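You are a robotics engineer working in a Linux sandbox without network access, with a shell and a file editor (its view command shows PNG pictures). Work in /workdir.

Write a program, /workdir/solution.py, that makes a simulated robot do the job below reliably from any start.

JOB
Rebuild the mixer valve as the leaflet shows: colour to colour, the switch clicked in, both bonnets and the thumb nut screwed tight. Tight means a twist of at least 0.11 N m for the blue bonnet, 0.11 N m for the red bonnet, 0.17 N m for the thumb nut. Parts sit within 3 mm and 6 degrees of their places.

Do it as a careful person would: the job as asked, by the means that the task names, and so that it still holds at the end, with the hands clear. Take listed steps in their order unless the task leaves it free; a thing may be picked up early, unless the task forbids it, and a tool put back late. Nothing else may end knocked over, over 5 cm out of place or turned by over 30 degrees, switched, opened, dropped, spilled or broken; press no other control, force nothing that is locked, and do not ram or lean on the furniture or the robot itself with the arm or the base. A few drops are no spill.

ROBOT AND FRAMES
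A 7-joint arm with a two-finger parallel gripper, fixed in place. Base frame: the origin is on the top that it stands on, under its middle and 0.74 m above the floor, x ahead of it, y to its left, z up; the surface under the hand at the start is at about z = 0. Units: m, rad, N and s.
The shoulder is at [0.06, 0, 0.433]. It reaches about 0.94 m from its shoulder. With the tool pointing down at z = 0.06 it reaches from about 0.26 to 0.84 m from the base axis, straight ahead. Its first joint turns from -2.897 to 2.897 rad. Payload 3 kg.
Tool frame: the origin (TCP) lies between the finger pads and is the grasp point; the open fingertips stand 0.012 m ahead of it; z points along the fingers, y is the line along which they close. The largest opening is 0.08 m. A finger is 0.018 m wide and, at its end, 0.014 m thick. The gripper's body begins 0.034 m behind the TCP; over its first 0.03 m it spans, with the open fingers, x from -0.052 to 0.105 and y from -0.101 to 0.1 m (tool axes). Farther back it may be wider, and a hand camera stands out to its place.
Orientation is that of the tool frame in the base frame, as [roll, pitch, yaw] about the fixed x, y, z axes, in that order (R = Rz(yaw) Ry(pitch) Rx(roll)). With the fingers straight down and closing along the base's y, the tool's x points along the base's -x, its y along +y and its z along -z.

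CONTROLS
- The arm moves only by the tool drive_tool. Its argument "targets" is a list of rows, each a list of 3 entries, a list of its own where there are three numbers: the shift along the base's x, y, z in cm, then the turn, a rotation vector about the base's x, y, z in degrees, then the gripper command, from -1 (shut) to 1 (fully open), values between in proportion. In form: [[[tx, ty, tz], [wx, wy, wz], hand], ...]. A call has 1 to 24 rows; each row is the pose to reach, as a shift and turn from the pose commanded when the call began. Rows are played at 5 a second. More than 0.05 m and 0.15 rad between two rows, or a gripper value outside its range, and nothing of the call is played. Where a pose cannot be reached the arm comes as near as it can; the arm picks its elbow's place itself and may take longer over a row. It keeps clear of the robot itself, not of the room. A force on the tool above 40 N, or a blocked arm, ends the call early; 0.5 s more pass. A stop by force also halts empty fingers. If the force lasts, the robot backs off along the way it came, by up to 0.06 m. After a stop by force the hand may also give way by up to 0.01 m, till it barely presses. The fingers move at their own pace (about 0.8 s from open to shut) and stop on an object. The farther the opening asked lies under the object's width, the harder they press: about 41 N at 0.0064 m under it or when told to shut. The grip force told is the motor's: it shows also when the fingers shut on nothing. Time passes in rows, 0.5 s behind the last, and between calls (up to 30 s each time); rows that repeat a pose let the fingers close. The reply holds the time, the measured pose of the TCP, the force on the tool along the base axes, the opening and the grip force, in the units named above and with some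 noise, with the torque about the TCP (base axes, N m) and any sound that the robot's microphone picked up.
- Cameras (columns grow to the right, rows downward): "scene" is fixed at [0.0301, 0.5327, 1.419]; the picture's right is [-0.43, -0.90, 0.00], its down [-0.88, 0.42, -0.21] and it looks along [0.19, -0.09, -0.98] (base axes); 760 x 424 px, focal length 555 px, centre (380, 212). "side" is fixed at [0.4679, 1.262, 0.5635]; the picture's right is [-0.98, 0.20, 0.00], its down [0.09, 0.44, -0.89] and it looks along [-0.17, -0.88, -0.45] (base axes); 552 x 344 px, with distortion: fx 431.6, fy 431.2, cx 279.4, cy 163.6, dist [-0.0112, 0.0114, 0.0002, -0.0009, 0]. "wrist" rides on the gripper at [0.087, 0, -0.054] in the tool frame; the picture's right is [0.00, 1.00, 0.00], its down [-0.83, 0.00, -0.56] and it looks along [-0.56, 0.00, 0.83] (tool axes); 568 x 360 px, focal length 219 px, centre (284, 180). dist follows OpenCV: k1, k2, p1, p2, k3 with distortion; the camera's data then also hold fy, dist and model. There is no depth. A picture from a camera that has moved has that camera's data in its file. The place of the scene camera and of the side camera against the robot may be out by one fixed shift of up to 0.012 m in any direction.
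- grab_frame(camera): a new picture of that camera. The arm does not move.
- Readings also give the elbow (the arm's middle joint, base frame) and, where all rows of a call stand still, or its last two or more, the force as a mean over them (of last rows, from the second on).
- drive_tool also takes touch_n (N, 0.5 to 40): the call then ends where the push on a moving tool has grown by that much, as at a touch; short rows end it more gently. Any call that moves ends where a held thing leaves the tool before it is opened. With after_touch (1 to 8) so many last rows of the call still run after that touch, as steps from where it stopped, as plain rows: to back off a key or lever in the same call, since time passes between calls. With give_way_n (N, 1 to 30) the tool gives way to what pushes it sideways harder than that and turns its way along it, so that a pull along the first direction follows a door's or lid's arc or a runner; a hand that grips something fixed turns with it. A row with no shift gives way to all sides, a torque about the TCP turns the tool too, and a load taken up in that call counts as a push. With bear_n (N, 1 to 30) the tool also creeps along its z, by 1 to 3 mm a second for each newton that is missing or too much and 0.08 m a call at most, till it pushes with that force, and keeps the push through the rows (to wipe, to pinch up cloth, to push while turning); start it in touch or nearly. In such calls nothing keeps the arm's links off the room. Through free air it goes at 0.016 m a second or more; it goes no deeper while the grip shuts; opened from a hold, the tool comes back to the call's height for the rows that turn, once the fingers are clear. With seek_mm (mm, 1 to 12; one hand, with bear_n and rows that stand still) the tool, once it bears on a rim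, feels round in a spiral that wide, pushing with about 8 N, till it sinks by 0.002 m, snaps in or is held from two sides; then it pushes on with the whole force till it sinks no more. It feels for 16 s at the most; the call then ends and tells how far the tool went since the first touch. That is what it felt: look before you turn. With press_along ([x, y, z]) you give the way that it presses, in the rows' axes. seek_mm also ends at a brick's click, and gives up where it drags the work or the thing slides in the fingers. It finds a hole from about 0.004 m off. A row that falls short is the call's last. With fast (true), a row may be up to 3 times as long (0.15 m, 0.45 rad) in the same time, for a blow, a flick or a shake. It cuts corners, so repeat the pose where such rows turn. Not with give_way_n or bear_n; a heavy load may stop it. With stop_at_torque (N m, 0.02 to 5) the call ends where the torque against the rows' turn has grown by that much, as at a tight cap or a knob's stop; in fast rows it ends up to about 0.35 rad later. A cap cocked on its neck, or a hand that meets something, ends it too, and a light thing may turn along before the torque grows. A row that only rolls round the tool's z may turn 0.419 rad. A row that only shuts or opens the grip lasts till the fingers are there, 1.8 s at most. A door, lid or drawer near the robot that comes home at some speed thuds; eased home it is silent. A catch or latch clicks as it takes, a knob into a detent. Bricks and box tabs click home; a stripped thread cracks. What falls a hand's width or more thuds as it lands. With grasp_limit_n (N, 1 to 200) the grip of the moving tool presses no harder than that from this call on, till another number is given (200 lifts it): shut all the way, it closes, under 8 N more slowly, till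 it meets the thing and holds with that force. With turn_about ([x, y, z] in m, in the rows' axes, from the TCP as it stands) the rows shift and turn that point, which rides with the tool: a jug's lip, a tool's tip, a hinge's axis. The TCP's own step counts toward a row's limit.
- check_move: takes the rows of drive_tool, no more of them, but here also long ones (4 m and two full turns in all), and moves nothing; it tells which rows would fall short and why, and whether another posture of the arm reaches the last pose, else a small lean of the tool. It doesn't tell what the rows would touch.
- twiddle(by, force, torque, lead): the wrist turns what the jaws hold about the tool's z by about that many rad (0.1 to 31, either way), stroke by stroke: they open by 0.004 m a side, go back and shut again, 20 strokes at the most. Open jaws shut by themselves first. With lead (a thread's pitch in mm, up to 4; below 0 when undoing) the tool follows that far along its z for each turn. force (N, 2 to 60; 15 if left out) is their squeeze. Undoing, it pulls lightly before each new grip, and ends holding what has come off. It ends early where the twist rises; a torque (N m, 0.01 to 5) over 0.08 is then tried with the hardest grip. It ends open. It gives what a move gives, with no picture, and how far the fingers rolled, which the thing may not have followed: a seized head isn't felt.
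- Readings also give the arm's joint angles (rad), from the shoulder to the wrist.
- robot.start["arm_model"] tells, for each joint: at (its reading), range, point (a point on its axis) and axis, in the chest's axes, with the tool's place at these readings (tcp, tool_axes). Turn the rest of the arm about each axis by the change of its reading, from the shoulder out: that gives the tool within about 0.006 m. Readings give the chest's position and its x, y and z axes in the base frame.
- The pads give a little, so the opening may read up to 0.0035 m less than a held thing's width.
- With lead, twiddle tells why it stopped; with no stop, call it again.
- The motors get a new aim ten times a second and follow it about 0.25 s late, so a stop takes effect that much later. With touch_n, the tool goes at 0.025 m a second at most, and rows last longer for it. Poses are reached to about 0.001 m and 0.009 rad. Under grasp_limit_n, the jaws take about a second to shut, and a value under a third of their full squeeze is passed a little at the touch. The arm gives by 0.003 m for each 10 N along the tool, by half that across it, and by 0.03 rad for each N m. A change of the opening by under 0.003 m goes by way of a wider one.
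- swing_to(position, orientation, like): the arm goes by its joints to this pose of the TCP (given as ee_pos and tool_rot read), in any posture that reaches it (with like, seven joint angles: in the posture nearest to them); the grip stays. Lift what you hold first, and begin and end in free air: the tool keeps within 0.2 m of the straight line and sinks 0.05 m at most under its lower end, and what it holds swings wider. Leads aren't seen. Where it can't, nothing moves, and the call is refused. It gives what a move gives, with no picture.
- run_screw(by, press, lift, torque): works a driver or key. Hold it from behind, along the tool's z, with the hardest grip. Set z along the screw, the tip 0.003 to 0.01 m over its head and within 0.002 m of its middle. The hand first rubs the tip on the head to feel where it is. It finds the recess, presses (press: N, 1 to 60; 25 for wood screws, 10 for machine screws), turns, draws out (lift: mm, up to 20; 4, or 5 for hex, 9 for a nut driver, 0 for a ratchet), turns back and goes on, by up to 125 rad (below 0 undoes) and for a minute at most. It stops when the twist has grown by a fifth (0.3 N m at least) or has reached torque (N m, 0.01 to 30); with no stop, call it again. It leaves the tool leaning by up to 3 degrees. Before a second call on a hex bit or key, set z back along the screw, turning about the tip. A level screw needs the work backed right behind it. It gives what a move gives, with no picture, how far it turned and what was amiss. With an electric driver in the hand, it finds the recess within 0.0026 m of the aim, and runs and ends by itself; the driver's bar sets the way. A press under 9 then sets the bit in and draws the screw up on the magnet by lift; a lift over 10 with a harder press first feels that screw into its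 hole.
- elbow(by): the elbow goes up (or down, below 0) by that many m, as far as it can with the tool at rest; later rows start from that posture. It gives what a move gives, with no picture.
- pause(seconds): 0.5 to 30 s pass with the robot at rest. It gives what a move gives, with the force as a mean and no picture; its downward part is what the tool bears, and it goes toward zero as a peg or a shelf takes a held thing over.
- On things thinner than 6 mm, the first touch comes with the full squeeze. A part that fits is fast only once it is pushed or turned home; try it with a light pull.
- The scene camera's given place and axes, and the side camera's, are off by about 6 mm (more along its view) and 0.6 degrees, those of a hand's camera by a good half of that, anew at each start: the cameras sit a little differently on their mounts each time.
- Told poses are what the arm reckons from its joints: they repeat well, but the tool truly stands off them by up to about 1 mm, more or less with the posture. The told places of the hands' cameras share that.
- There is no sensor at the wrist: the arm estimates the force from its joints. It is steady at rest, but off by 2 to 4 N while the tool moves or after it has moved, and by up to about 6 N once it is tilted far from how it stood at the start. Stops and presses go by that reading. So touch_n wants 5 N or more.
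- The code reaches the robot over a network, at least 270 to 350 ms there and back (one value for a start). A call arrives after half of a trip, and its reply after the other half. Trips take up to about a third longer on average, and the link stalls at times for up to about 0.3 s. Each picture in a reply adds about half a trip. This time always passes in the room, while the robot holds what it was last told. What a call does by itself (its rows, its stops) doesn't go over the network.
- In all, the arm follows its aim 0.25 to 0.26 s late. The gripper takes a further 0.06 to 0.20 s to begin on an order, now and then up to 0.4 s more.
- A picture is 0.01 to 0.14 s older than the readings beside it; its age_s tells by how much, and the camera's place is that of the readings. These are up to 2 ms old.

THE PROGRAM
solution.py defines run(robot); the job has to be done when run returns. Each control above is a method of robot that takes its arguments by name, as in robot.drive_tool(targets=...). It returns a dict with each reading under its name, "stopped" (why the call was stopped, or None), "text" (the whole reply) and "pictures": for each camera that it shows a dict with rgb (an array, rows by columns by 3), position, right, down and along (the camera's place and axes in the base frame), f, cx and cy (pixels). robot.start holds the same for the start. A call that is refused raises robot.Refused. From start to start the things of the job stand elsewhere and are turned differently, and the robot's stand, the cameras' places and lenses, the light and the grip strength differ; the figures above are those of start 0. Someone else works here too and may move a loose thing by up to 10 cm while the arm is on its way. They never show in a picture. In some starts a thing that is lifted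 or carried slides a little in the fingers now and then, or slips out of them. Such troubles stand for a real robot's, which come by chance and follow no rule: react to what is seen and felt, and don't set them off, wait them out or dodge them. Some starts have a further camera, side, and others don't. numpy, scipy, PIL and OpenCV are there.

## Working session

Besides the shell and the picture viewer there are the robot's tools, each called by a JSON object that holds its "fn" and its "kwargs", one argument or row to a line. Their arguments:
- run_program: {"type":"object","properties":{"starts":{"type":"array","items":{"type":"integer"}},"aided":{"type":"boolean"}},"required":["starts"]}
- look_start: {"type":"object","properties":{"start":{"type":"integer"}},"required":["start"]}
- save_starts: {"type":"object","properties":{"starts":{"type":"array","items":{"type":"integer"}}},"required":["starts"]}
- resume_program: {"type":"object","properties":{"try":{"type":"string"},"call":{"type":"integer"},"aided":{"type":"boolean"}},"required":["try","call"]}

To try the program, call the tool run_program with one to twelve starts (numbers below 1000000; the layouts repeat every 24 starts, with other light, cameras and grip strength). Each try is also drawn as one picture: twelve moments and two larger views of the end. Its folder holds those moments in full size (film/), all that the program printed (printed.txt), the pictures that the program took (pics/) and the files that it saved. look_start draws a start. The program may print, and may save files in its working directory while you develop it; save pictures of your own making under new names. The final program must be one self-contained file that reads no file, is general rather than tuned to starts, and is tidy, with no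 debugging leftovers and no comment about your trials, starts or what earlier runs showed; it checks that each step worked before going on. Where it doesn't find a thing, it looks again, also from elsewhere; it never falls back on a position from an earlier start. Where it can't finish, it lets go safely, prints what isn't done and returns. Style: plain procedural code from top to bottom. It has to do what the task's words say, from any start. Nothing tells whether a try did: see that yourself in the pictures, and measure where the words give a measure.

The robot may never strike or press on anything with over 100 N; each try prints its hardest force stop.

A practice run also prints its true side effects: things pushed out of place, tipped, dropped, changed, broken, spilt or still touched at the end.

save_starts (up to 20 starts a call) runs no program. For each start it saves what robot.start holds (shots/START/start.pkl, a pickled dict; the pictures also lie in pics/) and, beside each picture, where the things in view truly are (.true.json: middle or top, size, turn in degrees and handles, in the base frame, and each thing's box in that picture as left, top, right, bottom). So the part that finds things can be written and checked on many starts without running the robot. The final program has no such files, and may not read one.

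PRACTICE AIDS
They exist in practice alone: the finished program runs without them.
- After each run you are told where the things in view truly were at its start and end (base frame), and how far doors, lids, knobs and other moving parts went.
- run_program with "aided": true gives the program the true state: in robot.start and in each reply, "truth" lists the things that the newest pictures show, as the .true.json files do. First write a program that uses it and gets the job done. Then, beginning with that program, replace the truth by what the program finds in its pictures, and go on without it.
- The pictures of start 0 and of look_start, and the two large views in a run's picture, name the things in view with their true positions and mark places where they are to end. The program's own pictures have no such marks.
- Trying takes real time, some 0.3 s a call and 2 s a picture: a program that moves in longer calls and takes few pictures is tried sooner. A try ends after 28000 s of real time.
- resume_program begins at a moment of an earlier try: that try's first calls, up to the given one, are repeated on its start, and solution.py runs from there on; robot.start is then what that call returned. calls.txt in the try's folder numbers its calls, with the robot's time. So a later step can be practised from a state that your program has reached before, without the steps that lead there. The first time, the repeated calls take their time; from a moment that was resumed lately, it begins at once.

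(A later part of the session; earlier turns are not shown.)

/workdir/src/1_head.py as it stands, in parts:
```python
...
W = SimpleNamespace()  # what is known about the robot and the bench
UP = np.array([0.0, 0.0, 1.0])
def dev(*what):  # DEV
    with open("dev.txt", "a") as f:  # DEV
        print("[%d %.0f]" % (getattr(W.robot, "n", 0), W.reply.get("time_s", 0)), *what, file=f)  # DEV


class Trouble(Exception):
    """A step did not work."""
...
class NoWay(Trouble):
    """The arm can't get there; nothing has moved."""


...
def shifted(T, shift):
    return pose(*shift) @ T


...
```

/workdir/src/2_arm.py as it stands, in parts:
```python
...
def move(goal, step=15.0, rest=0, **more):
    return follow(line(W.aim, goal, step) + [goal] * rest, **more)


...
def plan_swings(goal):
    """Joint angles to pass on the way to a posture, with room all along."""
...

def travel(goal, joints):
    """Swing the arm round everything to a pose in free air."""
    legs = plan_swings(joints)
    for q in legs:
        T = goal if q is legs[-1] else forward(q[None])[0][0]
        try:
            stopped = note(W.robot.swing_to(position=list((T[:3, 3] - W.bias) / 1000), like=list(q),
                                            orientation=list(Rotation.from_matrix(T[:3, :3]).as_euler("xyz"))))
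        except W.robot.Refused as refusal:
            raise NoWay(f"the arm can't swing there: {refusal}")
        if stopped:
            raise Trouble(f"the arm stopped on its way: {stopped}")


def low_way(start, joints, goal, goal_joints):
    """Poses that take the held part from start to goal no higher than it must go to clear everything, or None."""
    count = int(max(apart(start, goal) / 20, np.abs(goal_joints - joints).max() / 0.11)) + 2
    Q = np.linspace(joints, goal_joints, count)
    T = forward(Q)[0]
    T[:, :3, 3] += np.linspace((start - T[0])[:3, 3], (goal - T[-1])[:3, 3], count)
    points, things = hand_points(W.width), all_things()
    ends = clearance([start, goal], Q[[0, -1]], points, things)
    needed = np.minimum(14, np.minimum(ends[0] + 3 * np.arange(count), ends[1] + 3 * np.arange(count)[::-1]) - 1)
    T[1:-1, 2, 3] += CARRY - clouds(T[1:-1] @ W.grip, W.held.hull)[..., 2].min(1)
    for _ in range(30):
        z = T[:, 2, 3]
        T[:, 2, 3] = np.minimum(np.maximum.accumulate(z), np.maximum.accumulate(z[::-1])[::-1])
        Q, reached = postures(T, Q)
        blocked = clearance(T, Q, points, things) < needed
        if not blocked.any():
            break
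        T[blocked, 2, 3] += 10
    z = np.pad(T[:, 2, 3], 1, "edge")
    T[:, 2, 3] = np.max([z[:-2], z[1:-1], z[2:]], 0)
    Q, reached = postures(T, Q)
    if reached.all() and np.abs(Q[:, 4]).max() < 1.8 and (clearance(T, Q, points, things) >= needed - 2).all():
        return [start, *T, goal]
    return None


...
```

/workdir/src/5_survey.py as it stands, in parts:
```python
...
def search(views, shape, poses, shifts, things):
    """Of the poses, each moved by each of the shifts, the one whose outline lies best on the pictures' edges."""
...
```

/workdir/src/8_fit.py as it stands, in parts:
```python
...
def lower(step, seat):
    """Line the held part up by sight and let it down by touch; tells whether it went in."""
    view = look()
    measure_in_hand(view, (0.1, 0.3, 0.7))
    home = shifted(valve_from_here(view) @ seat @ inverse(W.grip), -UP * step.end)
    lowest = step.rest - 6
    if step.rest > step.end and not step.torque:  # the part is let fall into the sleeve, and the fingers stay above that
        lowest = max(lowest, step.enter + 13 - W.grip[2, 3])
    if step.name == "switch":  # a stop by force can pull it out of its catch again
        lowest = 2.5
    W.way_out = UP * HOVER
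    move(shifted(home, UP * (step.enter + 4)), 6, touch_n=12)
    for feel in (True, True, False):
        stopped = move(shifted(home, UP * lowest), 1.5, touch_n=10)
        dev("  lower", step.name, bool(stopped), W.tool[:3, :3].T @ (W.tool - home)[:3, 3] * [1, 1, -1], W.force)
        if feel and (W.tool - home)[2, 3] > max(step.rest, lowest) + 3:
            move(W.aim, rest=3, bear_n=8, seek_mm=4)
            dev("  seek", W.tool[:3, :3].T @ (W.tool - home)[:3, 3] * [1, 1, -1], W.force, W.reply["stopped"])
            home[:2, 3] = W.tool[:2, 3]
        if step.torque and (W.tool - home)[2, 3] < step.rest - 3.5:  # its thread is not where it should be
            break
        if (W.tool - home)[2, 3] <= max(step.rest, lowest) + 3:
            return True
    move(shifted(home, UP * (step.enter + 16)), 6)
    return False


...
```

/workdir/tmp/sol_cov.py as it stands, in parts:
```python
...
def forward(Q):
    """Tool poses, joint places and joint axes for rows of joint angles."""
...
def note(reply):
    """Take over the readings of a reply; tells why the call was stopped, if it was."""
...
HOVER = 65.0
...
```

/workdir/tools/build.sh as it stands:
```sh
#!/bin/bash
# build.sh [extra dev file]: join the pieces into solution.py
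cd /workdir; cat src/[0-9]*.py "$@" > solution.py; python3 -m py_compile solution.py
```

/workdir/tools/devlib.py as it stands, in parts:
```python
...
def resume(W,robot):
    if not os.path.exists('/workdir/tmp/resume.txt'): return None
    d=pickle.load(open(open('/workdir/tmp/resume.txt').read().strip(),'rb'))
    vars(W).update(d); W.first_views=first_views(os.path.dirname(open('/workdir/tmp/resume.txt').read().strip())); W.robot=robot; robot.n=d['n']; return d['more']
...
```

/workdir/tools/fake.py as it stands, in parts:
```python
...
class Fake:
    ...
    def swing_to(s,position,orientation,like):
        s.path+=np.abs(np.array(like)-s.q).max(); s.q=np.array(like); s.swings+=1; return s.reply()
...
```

```bash
cd /workdir; tail -60 runs/031_start56/dev.txt | cut -c1-260; cat tmp/t38.py; cat tools/data.py; cat tools/devlib.py tools/rec.py
```

```text
[430 928]   shut 23.5 28.9 [-1.4  1.   0.9]
[431 928]   in hand [ 0.   -0.43 -0.01] match 0.51 foot [-0.38 -0.43 18.05] axis [15.95 -0.  ]
[431 928]   carry [83. 83. 83. 68. 68. 68. 68. 68. 68. 68. 68. 68. 57.]
[432 933]   carried [-0.5  -0.32 -0.01] [-0.12  0.    0.08 -0.01 -0.29  0.02  0.21]
[434 938]   down False [ 0.45 -0.45 -0.04] [-1.9  0.1  3.7]
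[439 944]   there nut [ 0.12 -1.15 -0.01] match 0.54 doubt 10.3
[442 949]   between [-0.14 -0.73 -0.08] z -0.04 match 0.53
[443 950]   shut 24.1 29.2 [-0.9  0.5  1.7]
[444 950]   in hand [-0.06 -0.17  0.07] match 0.59 foot [-0.04 -0.17 15.37] axis [-0.07  0.  ]
[444 950]   plans [(7, 10.4, 10.7), (6, 9.4, 10.7), (5, 9.4, 10.7), (4, 9.4, 10.5)]
[444 950]   carry [ 80.  80.  80.  80.  80. 110. 120. 170. 170. 180. 180. 180. 175.]
[445 956]   carried [ 0.47 -0.05  0.77] [-0.13  0.    0.12 -0.   -0.07  0.    0.04]
[446 956]   in hand [-0.03 -0.18  0.55] match 0.54 foot [-0.07 -0.35 15.91] axis [-0.07  0.  ]
[446 956]   valve [ 0.1  -0.15  0.06 -0.24] match 0.51
[448 960]     ! None stopped in row 9: the force on the tool changed by as much a
[448 960]   lower nut True [ 0.31 -0.03 51.12] [-0.7  0.8  1.9]
[449 962]   eased [0. 0. 0.] [1.9 2.6 0.3]
[450 963]   back [0. 0. 0.] [1.9 2.6 0.3]
[453 973]   twiddle None [-0.75 -0.64] down 0.39 turned 2.5 q7 -0.58
[457 1017]   twiddle None [-0.81  0.05] down 0.55 turned 12.5 q7 0.09
[461 1062]   twiddle None [-0.3  -0.19] down 3.52 turned 22.5 q7 0.07
[465 1106]   twiddle None [-0.38 -0.23] down 5.66 turned 32.5 q7 0.07
[467 1147]     ! None the twist at the wrist rose to the torque asked for
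[469 1149]   twiddle the twist at [ 0.07 -0.25] down 6.31 turned 38.6 q7 0.94
[472 1156]   twist 0.31 False at 0.59 grip 28.9
[476 1162]     ! None stopped in row 2: the torque grew by the amount asked; the c
[476 1162]   twist 0.25 True at 0.05 grip 29.0
[480 1167]     ! None stopped in row 2: the torque grew by the amount asked; the c
[480 1167]   twist 0.21 True at 0.03 grip 29.1
[484 1171]   valve [-0.45 -0.48 -0.02  0.13] match 0.61
[484 1171]   seat nut [ 0.04 -0.37 -1.48  2.3   2.67  0.  ] match 0.80
[485 1173]   truth []
[485 1173] == STEP 17 tile
[485 1173] restage tile [(8.4, 6.1, array([-0.17,  0.46,  0.06,  2.79,  2.44,  0.  ,  0.95]), array([-0.1 ,  0.04, -0.99]), array([0., 0., 1.]))]
[489 1184]   there tile [ 0.58 -0.01 -0.01] match 0.58 doubt 2.6
[492 1189]   between [ 0.25 -0.34 -0.04] z -0.52 match 0.55
[493 1191]   shut 9.5 28.7 [-1.2  1.   0.6]
[494 1191]   in hand [-1.57  0.04 -0.03] match 0.49 foot [-8.92  0.04 24.93] axis [-11.24  -0.  ]
[494 1191]   carry None
[495 1193]   carried [-150.85 -274.25   25.53] [-1.06 -0.11  0.24  0.12  2.19  0.1  -0.37]
[497 1198] TROUBLE the arm can't swing there: it found no way there; nothing moved
[497 1198]   carry None
[498 1200]   carried [-462.15  -15.77  107.23] [ 0.53 -0.4   0.46  0.57  2.69 -0.69  0.87]
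[500 1202] TROUBLE the arm can't swing there: it found no way there; nothing moved
[500 1202]   carry None
[501 1203]   carried [-332.87  145.26   87.23] [ 0.5  -0.36  0.4   0.46  2.01 -0.63  1.21]
[502 1203] TROUBLE the arm can't swing there: it found no way there; nothing moved
[502 1203]   carry None
[503 1205]   carried [-351.78  208.28   87.23] [ 0.62 -0.38  0.4   0.54  1.93 -0.73  1.78]
[504 1205] TROUBLE the arm can't swing there: it found no way there; nothing moved
[504 1205]   carry None
[505 1207]   carried [-371.73   89.55   87.23] [ 0.42 -0.45  0.41  0.7   1.94 -0.85  1.98]
[506 1207] TROUBLE the arm can't swing there: it found no way there; nothing moved
[506 1207]   carry None
[507 1208]   carried [-396.83  163.33   87.23] [ 0.53 -0.47  0.42  0.74  1.96 -0.83  1.69]
[508 1208] TROUBLE the arm can't swing there: it found no way there; nothing moved
[508 1208] DEAD END one step went wrong again and again
[508 1208]   carry None
[509 1210]   carried [-396.73  253.33   87.23] [ 0.67 -0.46  0.41  0.73  1.95 -0.85  1.83]
[512 1219]     ! None stopped in row 9: the force on the tool changed by as much a
import sys; sys.path.insert(0,'/workdir/tools')
from data import *
import solution
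solution.dev=lambda *a:None
state('031_start56','x'); inv=inverse(W.valve.pose)
print(W.joints,W.tool[:3,3],W.tool[:3,2],W.tool[:3,0])
for k in range(2):
    plan,P=plan_putting_down(None); goal=shifted(plan.pose,plan.way*HOVER*0.6); q=postures([goal],plan.joints)[0][0]
    W.bench=W.bench[np.linalg.norm(W.bench-P[:3,3],axis=1)>60]
    legs=plan_swings(q); print(np.c_[legs,forward(np.array(legs))[0][:,:3,3]])
    Q=np.linspace(W.joints,legs[0],9); T,J,_=forward(Q); print(np.c_[T[:,:3,3],T[:,:3,2],J[:,5],clearance(T,Q,hand_points(W.width),all_things(),100.)])
state('031_start59','x'); inv=inverse(W.valve.pose)
p=[q for q in W.loose if q.name=='nut'][0]; print('nut',carry(inv,p.pose[:3,3]),'shoulder',carry(inv,W.shoulder),'leaflet',carry(inv@W.leaflet.pose,[[-215,0,0],[215,0,0]]))
frame,size=footing(p); pts=hand_points(35); things=all_things(but=p)
rng=np.random.default_rng(0); rows=rng.uniform(-1,1,(10000,10)); 
G=[slanted_grip(p,frame,size,False,r) for r in rows]; T=np.array([g[0] for g in G])
room=np.concatenate([np.minimum(room_round(clouds(t,pts),things),clouds(t,pts)[...,2].min(1)+4) for t in np.split(T,20)]); k=np.argsort(-room)[:6]
print((room>1.5).sum())
for i in k:
    best=[]
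    for st in STYLES:
        Q,ok=postures(T[i][None],style=st); best.append(round(float(clearance(T[i][None],Q,pts,things)[0]),1) if ok[0] else None)
    print(round(room[i],1),rows[i,:7].round(1),(inv@T[i])[:3,2],(inv@T[i])[:3,0],best,[(t.name,round(float(room_round(clouds(T[i][None],pts),[t])[0]),1)) for t in things if room_round(clouds(T[i][None],pts),[t])[0]<10])
import sys,pickle,glob,time; sys.path[:0]=['/workdir','/workdir/tools']
import solution as S
from solution import *
np.set_printoptions(precision=2,suppress=True,linewidth=170)
NAMES={'ceramic sleeve':'sleeve','white piston':'piston','flow spring':'spring','steel core':'core','brass tube':'tube','steel yoke':'yoke','cola tile':'tile','thumb nut':'nut'}
def load(path):
    d=pickle.load(open(path,'rb'))
    class R: start=d['start']
    begin(R); W.mount_error=d['mount']; W.valve=make_thing('valve',VALVE,d['valve'])
    old=S.spot_leaflet; S.spot_leaflet=lambda v:(d['leaflet'],1); place_leaflet([]); S.spot_leaflet=old
    for v in d['cal']+d['views']: v.rgb=v.rgb.astype(np.float32); v.edges=edge_map(v.rgb,v.grain); v.unknown=np.ones_like(v.rgb[...,0])
    W.view=d['views'][-1]; W.bench_tint=bench_tint(d['cal'][0])
    T={}
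    for t in d['truth']:
        for x in (t['things'] if isinstance(t,dict) else t or []):
            T[(NAMES.get(x['name'],x['name']),tuple(np.round(np.array(x['centre'])*1000)))]=x
    d['true']=[(k[0],np.array(k[1]),np.radians(x['yaw'])) for k,x in T.items()]
    return d
def files(): return sorted(glob.glob('/workdir/runs/*/survey.pkl'),key=lambda p:int(p.split('start')[1].split('/')[0]))
def bgr(v): return np.ascontiguousarray(v.rgb[...,::-1].clip(0,255).astype(np.uint8))
def crop(v,point,half,size=300,draw=()):
    """zoomed crop about a 3d point, half width in mm; draw: (shape,T) edges"""
    c=project(v,point); depth=carry(inverse(camera_of(v)),point)[2]; k=size/2/(half*v.f/depth)
    M=np.array([[k,0,size/2-k*c[0]],[0,k,size/2-k*c[1]]])
    im=cv2.warpAffine(v.rgb[...,::-1],M,(size,size),flags=cv2.INTER_CUBIC)
    im=(255*(im.clip(0,255)/255)**0.7).astype(np.uint8).copy()
    for shape,T in draw:
        p,_=seen_edges(v,shape,T,[],1.5)
        for u in project(v,p,T): cv2.circle(im,tuple(int(round(a)) for a in M@np.r_[u,1]),1,(255,0,255),-1)
    return im
def sheet(ims,n,path='/workdir/tmp/a.png'):
    ims=list(ims)+[ims[0]*0]*(-len(ims)%n); cv2.imwrite(path,np.vstack([np.hstack(ims[i:i+n]) for i in range(0,len(ims),n)]))
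def view(run,n):
    v=pickle.load(open(glob.glob('/workdir/runs/%s*/views/%03d.pkl'%(run,n))[0],'rb')); W.mount_error=v.mount
    v.raw=v.rgb; v.rgb=cv2.GaussianBlur(v.rgb.astype(np.float32),(0,0),0.5); v.edges=edge_map(v.rgb,v.grain); v.unknown=np.ones_like(v.rgb[...,0]); return v
def state(run,tag):
    vars(W).update(pickle.load(open(glob.glob('/workdir/runs/%s*/ck_%s.pkl'%(run,tag))[0],'rb')))
def tip(v,size=300,half=32,draw=()):
    return crop(v,carry(v.tool,[0,0,18]),half,size,draw)
import sys,time,pickle,os,json
import numpy as np
from rec import Rec,slim
np.set_printoptions(precision=2,suppress=True,linewidth=200,legacy='1.25')
def checkpoint(W,tag,**more):
    d={k:v for k,v in vars(W).items() if k not in('robot','guesses','first_views')}; d['view']=slim(W.view); d['reply']={k:v for k,v in W.reply.items() if k!='pictures'}
    if tag=='s': pickle.dump([slim(v) for v in W.first_views],open('first_views.pkl','wb'))
    d['more']=more; d['n']=W.robot.n
    pickle.dump(d,open('ck_%s.pkl'%tag,'wb'))
def resume(W,robot):
    if not os.path.exists('/workdir/tmp/resume.txt'): return None
    d=pickle.load(open(open('/workdir/tmp/resume.txt').read().strip(),'rb'))
    vars(W).update(d); W.first_views=first_views(os.path.dirname(open('/workdir/tmp/resume.txt').read().strip())); W.robot=robot; robot.n=d['n']; return d['more']
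def truth_of(robot):
    t=robot.truth[-1]; return t['things'] if isinstance(t,dict) else t or []
def show_truth(W,dev,name):
    inv=np.linalg.inv(W.valve.pose)
    dev('  truth',[((inv@np.r_[np.array(t['centre'])*1000,1])[:3].round(1),t['tilt']) for t in truth_of(W.robot) if name in t['name'] and t['centre'][2]>0.08])
def first_views(folder):
    sys.path.insert(0,'/workdir'); import solution
    vs=pickle.load(open(folder+'/first_views.pkl','rb'))
    for v in vs: v.rgb=v.rgb.astype(np.float32); v.edges=solution.edge_map(v.rgb,v.grain); v.unknown=np.ones_like(v.rgb[...,0])
    return vs
import time,pickle
class Rec:
    """dev wrapper: logs calls and truth"""
    def __init__(s,robot):
        s.r=robot; s.start=robot.start; s.Refused=robot.Refused; s.log=[]; s.truth=[robot.start.get('truth')]; s.t0=time.time(); s.n=0; s.verbose=False
    def saw(s,W,reply):
        import numpy as np,os
        os.makedirs('views',exist_ok=True); v=slim(W.view); v.rgb=np.asarray(reply['pictures']['wrist']['rgb'],np.uint8); v.truth=reply.get('truth')
        v.held=W.held and W.held.name; v.grip=getattr(W,'grip',None); v.mount=W.mount_error
        pickle.dump(v,open('views/%03d.pkl'%s.n,'wb'))
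    def __getattr__(s,name):
        f=getattr(s.r,name)
        def call(**kw):
            t=time.time(); s.n+=1; r=f(**kw)
            if name=='grab_frame': s.truth.append(r.get('truth'))
            s.log.append((name,kw,{k:v for k,v in r.items() if k!='pictures'},time.time()-t))
            if s.verbose and name!='grab_frame': print('   #%d'%s.n,name,{k:v for k,v in kw.items() if k not in('targets','like','position','orientation')},'|',r.get('stopped'),r.get('contact_force'),r.get('grip_width'))
            return r
        return call
def slim(v):
    import copy,numpy as np
    v=copy.copy(v); v.rgb=v.rgb.astype(np.float16); v.edges=None; v.unknown=None; return v
```

```bash
cd /workdir; tail -30 runs/031_start56/calls.txt | cut -c1-400; ls runs/031_start56; grep -h "nut" runs/*/dev.txt | grep "lower" | cut -c1-120 | tail -50
```

```text
478 1164.1 s drive_tool
479 1165.4 s drive_tool
480 1166.6 s drive_tool
481 1168.1 s drive_tool
482 1169.2 s drive_tool
483 1170.7 s drive_tool
484 1171.2 s grab_frame
485 1172.8 s drive_tool
486 1176.2 s drive_tool
487 1182.1 s swing_to
488 1184.1 s swing_to
489 1184.4 s grab_frame
490 1187.0 s drive_tool
491 1188.9 s drive_tool
492 1189.2 s grab_frame
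493 1190.6 s drive_tool
494 1190.9 s grab_frame
495 1193.2 s drive_tool
496 1197.7 s swing_to
497 1199.5 s drive_tool
498 1201.5 s swing_to
499 1203.1 s drive_tool
500 1205.0 s drive_tool
501 1206.7 s drive_tool
502 1208.4 s drive_tool
503 1210.0 s drive_tool
504 1216.1 s drive_tool
505 1218.8 s drive_tool
506 1220.1 s drive_tool
507 1224.3 s drive_tool
calls.txt
ck_0.pkl
ck_1.pkl
ck_10.pkl
ck_11.pkl
ck_12.pkl
ck_13.pkl
ck_14.pkl
ck_15.pkl
ck_16.pkl
ck_17.pkl
ck_2.pkl
ck_3.pkl
ck_4.pkl
ck_5.pkl
ck_6.pkl
ck_7.pkl
ck_8.pkl
ck_9.pkl
ck_s.pkl
ck_x.pkl
dev.txt
film
film.png
first_views.pkl
pics
printed.txt
solution.py
views
[470 917]   lower nut True [-0.3  -0.3  50.97] [ 0.  -0.2 -0.9]
[479 992]   lower nut True [ 0.31  0.56 52.03] [-0.1 -1.2  1.1]
[477 958]   lower nut True [-0.05  0.59 51.25] [-0.6 -1.1 -0.4]
[523 1052]   lower nut True [ 0.03 -0.09 50.47] [-1.   0.5  1.6]
[475 976]   lower nut True [ 0.27  0.16 50.69] [ 0.1  2.  -0.1]
[420 935]   lower nut True [ 0.23  0.34 51.42] [-0.6  0.8  0.6]
[405 946]   lower nut True [-0.18  0.01 50.71] [ 1.4 -1.6  0.2]
[497 1085]   lower nut True [ 0.7   0.2  51.02] [2.3 0.9 0.7]
[425 915]   lower nut True [ 0.03  0.06 50.96] [ 2.8 -1.9  0. ]
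[426 925]   lower nut True [ 0.43 -0.2  50.82] [-3.   1.5 -0.6]
[447 1013]   lower nut True [ 0.14  0.26 50.01] [-0.5 -0.3  1.1]
[455 985]   lower nut True [ 0.24 -0.55 50.89] [ 0.1 -0.2  1. ]
[441 984]   lower nut True [-0.3  -0.47 50.44] [ 2.2 -0.6  0.9]
[428 953]   lower nut True [ 0.69  0.41 51.58] [-0.9  0.1  2.3]
[578 1227]   lower nut True [ 0.27  0.14 50.94] [-0.3  3.3  1.1]
[456 1011]   lower nut True [-0.24 -0.37 50.77] [-4.2  0.8 -1.2]
[645 1404]   lower nut True [-0.13  0.19 51.59] [-0.1  0.   0.7]
[472 1036]   lower nut True [ 0.95  0.05 51.75] [-1.8  0.7  1.3]
[465 1025]   lower nut True [-0.77  0.42 50.43] [-2.2 -0.9 -0.2]
[461 996]   lower nut True [ 0.2   0.48 50.88] [-3.3 -3.   2.2]
[451 1001]   lower nut True [ 0.54 -0.89 50.55] [ 0.  -1.9  1.1]
[518 1154]   lower nut False [-0.25  0.12 46.01] [ 0.6  0.5 -0.9]
[715 1552]   lower nut True [ 0.02  0.25 51.22] [-0.4  1.5  1.9]
[431 931]   lower nut True [ 0.61 -0.   51.8 ] [-1.3  2.3 -0.9]
[389 864]   lower nut True [-0.22  0.14 50.9 ] [1.1 1.8 1.4]
[448 960]   lower nut True [ 0.31 -0.03 51.12] [-0.7  0.8  1.9]
[427 917]   lower nut True [ 0.51  0.5  50.95] [1.8 0.5 2. ]
[479 1034]   lower nut True [-0.01 -0.1  50.52] [ 0.2 -0.6  1.5]
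[475 1030]   lower nut True [-0.34 -0.48 54.39] [-0.6  1.4  1.1]
[422 957]   lower nut True [-1.16 -0.18 51.79] [-1.9 -0.9  0.5]
```

```bash
cd /workdir; sed -n 1,12p tmp/t38.py > tmp/t39.py; python3 tmp/t39.py 2>&1 | head -60; cat dev/d2.py; grep -l "can't swing" runs/*/dev.txt runs/*/printed.txt
```

```text
[ 0.59  0.42  0.45  2.51  2.13 -0.4   0.5 ] [306.78 228.52 149.99] [ 0.15 -0.06 -0.99] [ 0.1   0.99 -0.05]
[[ -0.08   0.89   0.04   1.77   0.18   0.44  -1.33 703.51 -24.81  62.76]]
[[307.96 228.62 150.29   0.15  -0.06  -0.99 243.34 321.94 344.39  80.41]
 [384.43 249.9  137.07   0.19   0.07  -0.98 302.89 313.54 336.73 100.  ]
 [459.15 256.63 128.3    0.23   0.17  -0.96 362.5  293.71 327.92 100.  ]
 [528.43 247.67 121.8    0.24   0.25  -0.94 419.91 262.6  318.19  43.63]
 [589.01 222.82 115.23   0.24   0.29  -0.93 472.93 220.83 307.81  21.26]
 [638.33 182.4  106.55   0.22   0.3   -0.93 519.64 169.45 297.11  45.83]
 [674.57 127.06  94.6    0.18   0.27  -0.94 558.39 109.91 286.38  34.19]
 [696.53  57.61  79.5    0.12   0.21  -0.97 587.93  43.92 275.95  58.38]
 [703.51 -24.81  62.76   0.05   0.1   -0.99 607.46 -26.61 266.09  42.99]]
[[  0.46   0.48   0.06   2.27   0.5    0.32  -2.15 531.56 264.78 150.  ]
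 [  0.36   0.71   0.     2.12   0.01   0.43  -3.12 556.35 186.03  62.76]]
[[307.96 228.62 150.29   0.15  -0.06  -0.99 243.34 321.94 344.39  80.41]
 [353.99 249.3  146.37   0.19   0.04  -0.98 269.81 316.05 343.9  100.  ]
 [394.95 267.71 145.79   0.21   0.13  -0.97 296.2  308.09 343.73 100.  ]
 [430.32 282.57 147.27   0.21   0.21  -0.96 322.32 298.07 343.91  97.54]
 [459.95 292.68 149.55   0.19   0.27  -0.95 348.01 286.01 344.48  92.  ]
 [484.12 296.89 151.52   0.15   0.29  -0.94 373.11 271.97 345.49 100.  ]
 [503.49 294.18 152.38   0.1    0.3   -0.95 397.45 256.01 346.99  96.68]
 [518.94 283.69 151.82   0.05   0.27  -0.96 420.86 238.19 349.01  92.13]
 [531.56 264.78 150.     0.     0.2   -0.98 443.21 218.62 351.59  99.25]]
def run(robot):
    import sys,traceback; sys.path.insert(0,'/workdir/tools')
    from devlib import Rec,checkpoint,resume,truth_of,show_truth
    robot=Rec(robot); more=resume(W,robot); robot.n=456
    note(robot.start); W.opening=0
    W.held=[p for p in W.loose if p.name=='nut'][0]; W.loose=without(W.loose,W.held); W.grip=pose(-0.22,-0.4,16.13)@np.diag([1.,-1,-1,1])
    dev(screw_tight(STEPS[16]))
runs/031_start56/dev.txt
runs/031_start56/printed.txt
```

```bash
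cd /workdir; cat > dev/d3.py <<'EOF'
def run(robot):
    import sys,traceback; sys.path.insert(0,'/workdir/tools')
    from devlib import Rec,checkpoint,resume,truth_of,show_truth
    robot=Rec(robot); more=resume(W,robot)
    W.held=None; note(robot.start); W.opening=0
    print(W.joints)
    def swing(q,like=True):
        T=forward(np.array(q,float)[None])[0][0]
        try:
            note(robot.swing_to(position=list((T[:3,3]-W.bias)/1000),orientation=list(Rotation.from_matrix(T[:3,:3]).as_euler('xyz')),**({'like':list(q)} if like else {})))
            print('ok',np.round(q,2),W.joints.round(2)); return True
        except robot.Refused as e:
            print('no',np.round(q,2),str(e)[:90]); return False
    a=W.joints.copy(); b=np.array([0.46,0.48,0.06,2.27,0.5,0.32,-2.15])
    if swing(b): swing(a)
    for k in (0.75,0.5,0.25):
        if swing(a+(b-a)*k): swing(a)
    if swing(b,False): swing(a)
    for k in range(1,7): swing(a+(b-a)*k/6)
    swing(a)
EOF
echo /workdir/runs/031_start56/ck_x.pkl > tmp/resume.txt; tools/build.sh dev/d3.py
```

```text
(no output)
```

{"fn": "resume_program", "kwargs": {
  "try": "031_start56",
  "call": 499
}}

```text
start 56: the program ran to its end; ended at 1218 s after 13 calls; force stops 0; side effects: valve badge is still touched; picture: runs/032_start56/film.png
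truly, at the start (base frame, m): ceramic sleeve middle [0.514, 0.206, 0.015], turned 169.0 degrees; white piston middle [0.747, 0.102, 0.009], turned -168.0 degrees; flow spring middle [0.699, 0.098, 0.009], turned -153.0 degrees; steel core middle [0.6, 0.05, 0.015], turned 164.0 degrees; brass tube middle [0.772, 0.062, 0.019], turned -164.0 degrees; blue coil middle [0.612, -0.034, 0.016], turned -171.0 degrees; ceramic sleeve middle [0.355, 0.151, 0.015], turned 157.0 degrees; white piston middle [0.357, 0.031, 0.009], turned 145.0 degrees; flow spring middle [0.27, 0.128, 0.009], turned -172.0 degrees; steel core middle [0.404, 0.139, 0.015], turned -175.0 degrees; brass tube middle [0.284, 0.175, 0.019], turned 168.0 degrees; red coil middle [0.43, 0.036, 0.016], turned 177.0 degrees; steel yoke middle [0.755, -0.002, 0.009], turned 159.0 degrees; cola tile middle [0.209, -0.062, 0.014], turned 153.0 degrees; blue bonnet middle [0.564, 0.105, 0.02], turned 160.0 degrees; red bonnet middle [0.462, 0.152, 0.02], turned 163.0 degrees
truly, at the end (base frame, m): ceramic sleeve middle [0.484, 0.03, 0.105], turned -159.0 degrees; white piston middle [0.484, 0.03, 0.099], turned -138.0 degrees; flow spring middle [0.484, 0.03, 0.117], turned 147.0 degrees; steel core middle [0.48, -0.028, 0.105], turned 164.0 degrees; brass tube middle [0.48, -0.027, 0.117], turned -134.0 degrees; blue coil middle [0.519, -0.028, 0.114], turned -141.0 degrees; ceramic sleeve middle [0.517, 0.072, 0.105], turned 126.0 degrees; white piston middle [0.517, 0.072, 0.099], turned 172.0 degrees; flow spring middle [0.517, 0.072, 0.117], turned 158.0 degrees; steel core middle [0.52, -0.028, 0.105], turned -173.0 degrees; brass tube middle [0.519, -0.027, 0.117], turned 107.0 degrees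; red coil middle [0.48, -0.027, 0.114], turned 16.0 degrees; steel yoke middle [0.5, -0.028, 0.126], turned -180.0 degrees; cola tile middle [0.529, 0.275, 0.143], turned 125.0 degrees; blue bonnet middle [0.517, 0.072, 0.113], turned 165.0 degrees; red bonnet middle [0.483, 0.03, 0.113], turned 168.0 degrees
[ 0.58  0.43  0.46  2.5   2.13 -0.4   0.49]
no [ 0.46  0.48  0.06  2.27  0.5   0.32 -2.15] it found no way there; nothing moved
no [ 0.49  0.47  0.16  2.33  0.91  0.14 -1.49] it found no way there; nothing moved
no [ 0.52  0.45  0.26  2.39  1.32 -0.04 -0.83] it found no way there; nothing moved
ok [ 0.55  0.44  0.36  2.45  1.72 -0.22 -0.17] [ 0.52  0.44  0.39  2.45  1.71 -0.23 -0.16]
ok [ 0.58  0.43  0.46  2.5   2.13 -0.4   0.49] [ 0.59  0.42  0.45  2.5   2.15 -0.4   0.47]
no [ 0.46  0.48  0.06  2.27  0.5   0.32 -2.15] it found no way there; nothing moved
ok [ 0.56  0.44  0.4   2.47  1.86 -0.28  0.05] [ 0.5   0.44  0.45  2.48  1.81 -0.3   0.09]
ok [ 0.54  0.44  0.33  2.43  1.59 -0.16 -0.39] [ 0.53  0.44  0.33  2.44  1.52 -0.16 -0.33]
ok [ 0.52  0.45  0.26  2.39  1.32 -0.04 -0.83] [ 0.48  0.46  0.3   2.39  1.31 -0.06 -0.84]
ok [ 0.5   0.46  0.19  2.35  1.04  0.08 -1.27] [ 0.47  0.46  0.22  2.35  1.    0.07 -1.23]
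ok [ 0.48  0.47  0.13  2.31  0.77  0.2  -1.71] [ 0.49  0.47  0.12  2.31  0.78  0.2  -1.71]
ok [ 0.46  0.48  0.06  2.27  0.5   0.32 -2.15] [ 0.46  0.48  0.06  2.27  0.49  0.32 -2.14]
no [ 0.58  0.43  0.46  2.5   2.13 -0.4   0.49] it found no way there; nothing moved
```

```bash
cd /workdir; rm tmp/resume.txt; grep -H -A1 "slip at" runs/*/dev.txt | cut -c1-150 | grep -v "^--" | paste - - | awk '{ $1=$1; print }' | sed 's/runs\///g; s/dev.txt//g' | cut -c1-200; ls runs | wc -l; grep -h TROUBLE runs/02[4-9]*/dev.txt runs/03*/dev.txt | sed 's/.*TROUBLE//' | sed 's/the [a-z]* \(coil \|bonnet \)\?/the X /' | sort | uniq -c | sort -rn
```

```text
023_start11/:[42 101] slip at [-236.59 -39.85 -32.75] after 3.7 s 023_start11/-[42 101] TROUBLE the yoke slipped out of the fingers
024_start15/:[414 913] slip at [-246.71 -128.52 -26.01] after 3.5 s 024_start15/-[414 913] TROUBLE the yoke slipped out of the fingers
026_start20/:[191 380] slip at [ 95.47 -233.19 -40.83] after 6.6 s 026_start20/-[191 380] TROUBLE the spring slipped out of the fingers
026_start48/:[367 851] slip at [ 171.6 -147.16 -19.23] after 4.8 s 026_start48/-[367 851] TROUBLE the tube slipped out of the fingers
027_start20/:[383 866] slip at [ 79.27 -108.74 -16.44] after 4.0 s 027_start20/-[383 866] TROUBLE the core slipped out of the fingers
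027_start48/:[478 1084] slip at [-84.62 -55.98 20.16] after 4.5 s 027_start48/-[478 1084] TROUBLE the nut slipped out of the fingers
027_start48/:[554 1229] slip at [-169.25 -51.67 -50.89] after 8.0 s 027_start48/-[554 1229] TROUBLE the nut slipped out of the fingers
031_start53/:[369 860] slip at [-38.94 -28.67 35.21] after 5.6 s 031_start53/-[369 860] TROUBLE the core slipped out of the fingers
031_start53/:[452 1026] slip at [-69.18 -76.49 -3.73] after 4.5 s 031_start53/-[452 1026] TROUBLE the core slipped out of the fingers
031_start53/:[626 1386] slip at [-73.43 -21.14 34.46] after 4.4 s 031_start53/-[626 1386] TROUBLE the blue coil slipped out of the fingers
031_start53/:[690 1506] slip at [-170.62 -99.81 -38.86] after 6.5 s 031_start53/-[690 1506] TROUBLE the nut slipped out of the fingers
86
     18  no clear way for the arm
     10  the X slipped out of the fingers
     10  the X can't be reached
      6  the X can't swing there: it found no way there; nothing moved
      5  no nut is to be seen
      4  the X is no longer where it was
      2  the X was not between the fingers
      2  the X came off its thread
      1  the X is not free for the fingers
      1  the X does not screw tight
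      1  the X body is not to be seen from above
```

```bash
cd /workdir; cat tools/stats.py; python3 - <<'EOF'
import re,glob,numpy as np
rows=[]
for f in sorted(glob.glob('runs/02[1-9]*/dev.txt')+glob.glob('runs/03*/dev.txt')):
    L=open(f).read().split('\n'); step=''
    for i,l in enumerate(L):
        if '== STEP' in l: step=l.split('STEP')[1]
        if 'in hand' in l and i+1<len(L) and ' valve [' in L[i+1]:
            m=re.search(r'in hand \[(.*?)\] match (\S+)',l); x=np.array(m[1].split(),float)
            rows.append((np.abs(x).max(),float(m[2]),f[5:16],step,l[:11],x))
print(len(rows))
for r in sorted(rows,key=lambda r:-r[0])[:14]: print(r)
print()
for r in sorted(rows,key=lambda r:r[1])[:14]: print(r)
EOF
```

```text
import re,glob,sys,numpy as np,collections
np.set_printoptions(precision=2,suppress=True,linewidth=200)
END={'switch':0,'sleeve':0,'core':0,'tube':8,'coil':8,'yoke':28,'tile':0,'piston':22,'spring':21,'bonnet':10,'nut':52}
def vec(l,k=0): return np.array(re.findall(r'\[([-\d. e+]*)\]',l[l.index(']')+1:])[k].split(),float)
R=collections.defaultdict(list)
for f in sorted(sum((glob.glob('/workdir/runs/%s*/dev.txt'%r) for r in sys.argv[1:]),[])):
    cur={}
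    for l in open(f):
        if '  between ' in l: cur={'lower':[],'seek':[],'hand':[],'hm':[]}
        elif ' in hand ' in l and cur: cur['hand'].append(vec(l,0)); cur['hm'].append(float(re.search(r'match (\S+)',l).group(1)))
        elif '  lower ' in l and cur: cur['lower'].append(vec(l))
        elif '  seek ' in l and cur: cur['seek'].append(vec(l))
        elif '  seat ' in l and cur and cur['lower']:
            cur['seat']=vec(l); cur['match']=float(re.search(r'match (\S+)',l).group(1)); R[l.split('seat ')[1].split(' [')[0].split()[-1]].append(cur); cur={}
for k,L in R.items():
    a=np.array([c['lower'][-1][2]-END[k] for c in L]); s=np.array([c['seat'] for c in L]); h=np.array([c['hand'][-1] for c in L])
    print('%-6s n=%d seeks %d touch %.1f..%.1f | seat z %.1f..%.1f tilt %.1f xy %.1f match'%(k,len(L),sum(len(c['seek'])>0 for c in L),a.min(),a.max(),s[:,2].min(),s[:,2].max(),np.linalg.norm(s[:,3:5],axis=1).max(),np.abs(s[:,:2]).max()),np.sort([c['match'] for c in L])[[0,len(L)//2]],'| hand',np.abs(h).max(0),np.sort([c['hm'][-1] for c in L])[[0,len(L)//2]])
541
(np.float64(4.03), 0.35, '021_start6/', ' 5 spring', '[219 390]  ', array([-0.02,  0.13,  4.03]))
(np.float64(1.62), 0.53, '021_start1/', ' 13 red coil', '[398 800]  ', array([-0.03, -0.01,  1.62]))
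(np.float64(1.28), 0.64, '021_start4/', ' 5 spring', '[220 390]  ', array([-0.04, -0.  ,  1.28]))
(np.float64(1.06), 0.56, '021_start5/', ' 7 red bonnet', '[260 459]  ', array([ 0.19,  0.08, -1.06]))
(np.float64(1.05), 0.45, '024_start15', ' 8 blue bonnet', '[257 552]  ', array([-0.04,  0.01,  1.05]))
(np.float64(1.03), 0.43, '026_start23', ' 7 red bonnet', '[217 428]  ', array([0.05, 0.14, 1.03]))
(np.float64(1.02), 0.46, '021_start5/', ' 12 tube', '[416 874]  ', array([0.01, 0.03, 1.02]))
(np.float64(1.0), 0.53, '021_start2/', ' 8 blue bonnet', '[269 569]  ', array([ 0.19,  0.11, -1.  ]))
(np.float64(0.97), 0.6, '026_start22', ' 8 blue bonnet', '[256 544]  ', array([ 0.11, -0.18, -0.97]))
(np.float64(0.9), 0.57, '031_start57', ' 17 tile', '[490 1182] ', array([-0.03,  0.43,  0.9 ]))
(np.float64(0.89), 0.67, '021_start4/', ' 17 tile', '[530 1201] ', array([-0.06, -0.01,  0.89]))
(np.float64(0.88), 0.63, '021_start2/', ' 6 spring', '[218 402]  ', array([-0.01,  0.15, -0.88]))
(np.float64(0.87), 0.51, '027_start52', ' 7 red bonnet', '[237 459]  ', array([ 0.02,  0.06, -0.87]))
(np.float64(0.86), 0.46, '031_start60', ' 0 switch', '[61 142]   ', array([ 0.03,  0.23, -0.86]))

(np.float64(0.16), 0.29, '031_start56', ' 9 core', '[314 724]  ', array([-0.01,  0.16, -0.07]))
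(np.float64(0.12), 0.31, '021_start6/', ' 11 tube', '[363 791]  ', array([0.04, 0.1 , 0.12]))
(np.float64(0.15), 0.34, '027_start20', ' 7 red bonnet', '[271 523]  ', array([-0.01, -0.02,  0.15]))
(np.float64(0.29), 0.35, '021_start6/', ' 0 switch', '[123 244]  ', array([-0.05, -0.07, -0.29]))
(np.float64(4.03), 0.35, '021_start6/', ' 5 spring', '[219 390]  ', array([-0.02,  0.13,  4.03]))
(np.float64(0.09), 0.35, '031_start60', ' 11 tube', '[309 738]  ', array([ 0.02, -0.02, -0.09]))
(np.float64(0.48), 0.36, '027_start20', ' 0 switch', '[127 289]  ', array([-0.02, -0.08, -0.48]))
(np.float64(0.72), 0.36, '031_start56', ' 4 piston', '[167 329]  ', array([-0.01,  0.19, -0.72]))
(np.float64(0.07), 0.37, '026_start48', ' 0 switch', '[97 240]   ', array([-0.02,  0.07,  0.04]))
(np.float64(0.21), 0.37, '027_start49', ' 0 switch', '[115 238]  ', array([-0.  , -0.21, -0.18]))
(np.float64(0.3), 0.38, '021_start6/', ' 2 sleeve', '[164 305]  ', array([-0.03, -0.3 , -0.11]))
(np.float64(0.36), 0.38, '027_start52', ' 8 blue bonnet', '[277 598]  ', array([-0.05, -0.36,  0.07]))
(np.float64(0.04), 0.38, '031_start54', ' 8 blue bonnet', '[255 543]  ', array([0.04, 0.02, 0.04]))
(np.float64(0.07), 0.38, '031_start57', ' 4 piston', '[141 274]  ', array([ 0.01,  0.07, -0.01]))
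```

```bash
cd /workdir; python3 tools/stats.py 021 023 024 026 027 031; for f in runs/023_start11 runs/024_start15 runs/026_start20 runs/026_start48 runs/027_start20 runs/027_start48 runs/031_start53; do echo $f; grep "  lower" $f/dev.txt | sed 's/.*lower//; s/\] \[.*//; s/True/T/; s/False/F/' | awk '{printf "%s %s %s| ", $1,$(NF-4),$NF}' | sed 's/\[//g'; echo; done
```

```text
switch n=31 seeks 3 touch 2.0..7.6 | seat z -1.6..1.7 tilt 7.2 xy 0.6 match [0.43 0.59] | hand [0.09 0.25 0.86] [0.35 0.48]
sleeve n=62 seeks 11 touch -1.5..11.6 | seat z -2.8..1.4 tilt 7.0 xy 0.6 match [0.51 0.71] | hand [0.13 0.3  0.72] [0.38 0.62]
piston n=62 seeks 0 touch -1.9..1.3 | seat z -2.8..0.4 tilt 1.5 xy 0.2 match [0.1 0.8] | hand [0.05 0.29 0.72] [0.36 0.54]
spring n=62 seeks 7 touch -3.0..9.3 | seat z -1.9..0.8 tilt 5.5 xy 0.5 match [0.44 0.69] | hand [0.04 0.43 4.03] [0.35 0.59]
bonnet n=62 seeks 12 touch -2.4..11.8 | seat z -3.3..2.0 tilt 6.7 xy 1.3 match [0.39 0.58] | hand [0.19 0.42 1.06] [0.34 0.51]
core   n=61 seeks 17 touch -1.6..8.1 | seat z -3.2..0.6 tilt 6.5 xy 0.7 match [0.51 0.69] | hand [0.05 0.34 0.47] [0.29 0.66]
tube   n=59 seeks 3 touch -1.9..21.8 | seat z -3.6..1.2 tilt 8.2 xy 1.3 match [0.48 0.62] | hand [0.04 0.33 1.02] [0.31 0.5 ]
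coil   n=58 seeks 0 touch -1.2..1.0 | seat z -1.6..0.3 tilt 3.9 xy 1.6 match [0.53 0.7 ] | hand [0.29 0.35 1.62] [0.4  0.55]
yoke   n=29 seeks 0 touch -1.0..1.2 | seat z -2.0..0.3 tilt 2.0 xy 1.2 match [0.5 0.7] | hand [0.36 0.19 0.62] [0.57 0.69]
nut    n=26 seeks 0 touch -2.0..0.0 | seat z -1.5..-0.1 tilt 4.1 xy 0.6 match [0.54 0.77] | hand [0.11 0.25 0.72] [0.48 0.65]
tile   n=25 seeks 17 touch -1.8..9.0 | seat z -1.3..0.7 tilt 4.2 xy 1.4 match [0.52 0.78] | hand [0.18 0.43 0.9 ] [0.51 0.68]
runs/023_start11

runs/024_start15
switch F 2.48| sleeve T 1.57| sleeve T -0.39| piston F 21.56| piston piston 22.48| spring F 20.84| spring F 21.54| red bonnet 9.04| blue bonnet 18.54| core core 0.58| core core 0.47| tube tube 8.22| tube tube 28.75| red coil 7.23| blue coil 7.8| yoke T 27.74| nut T 51.02| tile tile -0.38| 
runs/026_start20
switch switch 3.03| sleeve sleeve -0.91| sleeve sleeve -0.83| piston piston 21.98| piston F 22.76| spring spring 29.05| spring F 20.59| red bonnet 8.41| blue bonnet 8.77| core T -0.41| 
runs/026_start48
switch T 2.93| sleeve sleeve 10.7| sleeve T -0.3| piston piston 22.66| piston F 21.71| spring F 21.06| spring F 20.07| red bonnet 9.39| blue bonnet 9.85| core core -0.12| core core 0.47| tube tube 8.46| 
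runs/027_start20
switch switch 2.55| sleeve sleeve -0.92| sleeve T -0.8| piston F 21.78| piston F 22.03| spring spring 20.56| spring F 20.48| red bonnet 8.62| blue bonnet 9.36| core T -0.63| core core -0.61| tube tube 6.99| tube tube 7.72| red coil 6.88| blue coil 7.24| yoke yoke 27.86| nut T 50.94| tile tile 7.58| 
runs/027_start48
switch F 2.64| sleeve sleeve -0.41| sleeve sleeve -0.41| piston F 21.54| piston F 22.14| spring F 21.| spring spring 20.92| red bonnet 10.08| blue T 19.32| core core -0.02| core core 0.34| tube tube 8.06| tube tube 7.84| red coil 7.17| blue coil 7.06| yoke yoke 27.54| nut nut 51.59| tile tile 7.59| 
runs/031_start53
switch switch 2.84| sleeve T -0.41| sleeve sleeve -0.64| piston F 21.29| piston F 21.45| spring F 19.98| spring F 20.48| red T 19.94| blue T 19.13| core T 0.69| core T -0.91| tube tube 6.98| tube tube 27.51| red coil 7.64| blue coil 7.25| yoke yoke 27.74| nut T 51.22| tile T 7.56| 
```

```bash
cd /workdir; python3 - <<'EOF'
import re
p='src/2_arm.py'; s=open(p).read()
a=s.index('def travel(goal, joints):'); b=s.index('def low_way(')
s=s[:a]+'''def swing(joints, goal=None, splits=4):
    """Swing to a posture, or to a pose near that posture's; a swing that is refused is made in halves."""
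    T = forward(joints[None])[0][0] if goal is None else goal
    try:
        stopped = note(W.robot.swing_to(position=list((T[:3, 3] - W.bias) / 1000), like=list(joints),
                                        orientation=list(Rotation.from_matrix(T[:3, :3]).as_euler("xyz"))))
    except W.robot.Refused as refusal:
        dev("  refused", splits, W.joints, joints)
        if not splits:
            raise NoWay(f"the arm can't swing there: {refusal}")
        swing((W.joints + joints) / 2, None, splits - 1)
        return swing(joints, goal, splits - 1)
    if stopped:
        raise Trouble(f"the arm stopped on its way: {stopped}")


def travel(goal, joints):
    """Swing the arm round everything to a pose in free air."""
    for stopover in plan_swings(joints)[:-1]:
        swing(stopover)
    swing(joints, goal)


'''+s[b:]
open(p,'w').write(s)
p='src/1_head.py'; s=open(p).read()
s=s.replace('''"""The arm can't get there; nothing has moved."""''','''"""The arm can't get there, but it stands in free air."""''')
open(p,'w').write(s)
p='src/8_fit.py'; s=open(p).read()
s=s.replace('''    W.way_out = UP * HOVER
    move(shifted(home, UP * (step.enter + 4)), 6, touch_n=12)''','''    inside, W.way_out = min(max(step.rest, lowest) + 3, step.enter - 1.2), UP * HOVER
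    move(shifted(home, UP * (step.enter + 4)), 6, touch_n=12)''')
s=s.replace("if feel and (W.tool - home)[2, 3] > max(step.rest, lowest) + 3:","if feel and (W.tool - home)[2, 3] > inside:")
s=s.replace("if (W.tool - home)[2, 3] <= max(step.rest, lowest) + 3:","if (W.tool - home)[2, 3] <= inside:")
open(p,'w').write(s)
EOF
grep -n "inside" src/8_fit.py; grep -h "lower \(spring\|piston\)" runs/02[4-9]*/dev.txt runs/031*/dev.txt | sed 's/\] \[.*//' | awk '{print $NF}' | tr -d '[' | sort -n | tail -12 | tr '\n' ' '; tools/build.sh dev/b1.py
```

```text
64:    inside, W.way_out = min(max(step.rest, lowest) + 3, step.enter - 1.2), UP * HOVER
69:        if feel and (W.tool - home)[2, 3] > inside:
75:        if (W.tool - home)[2, 3] <= inside:
22.77 22.78 22.85 22.89 23.01 23.3 27.85 28.45 29.05 29.87 30.1 30.26 
```

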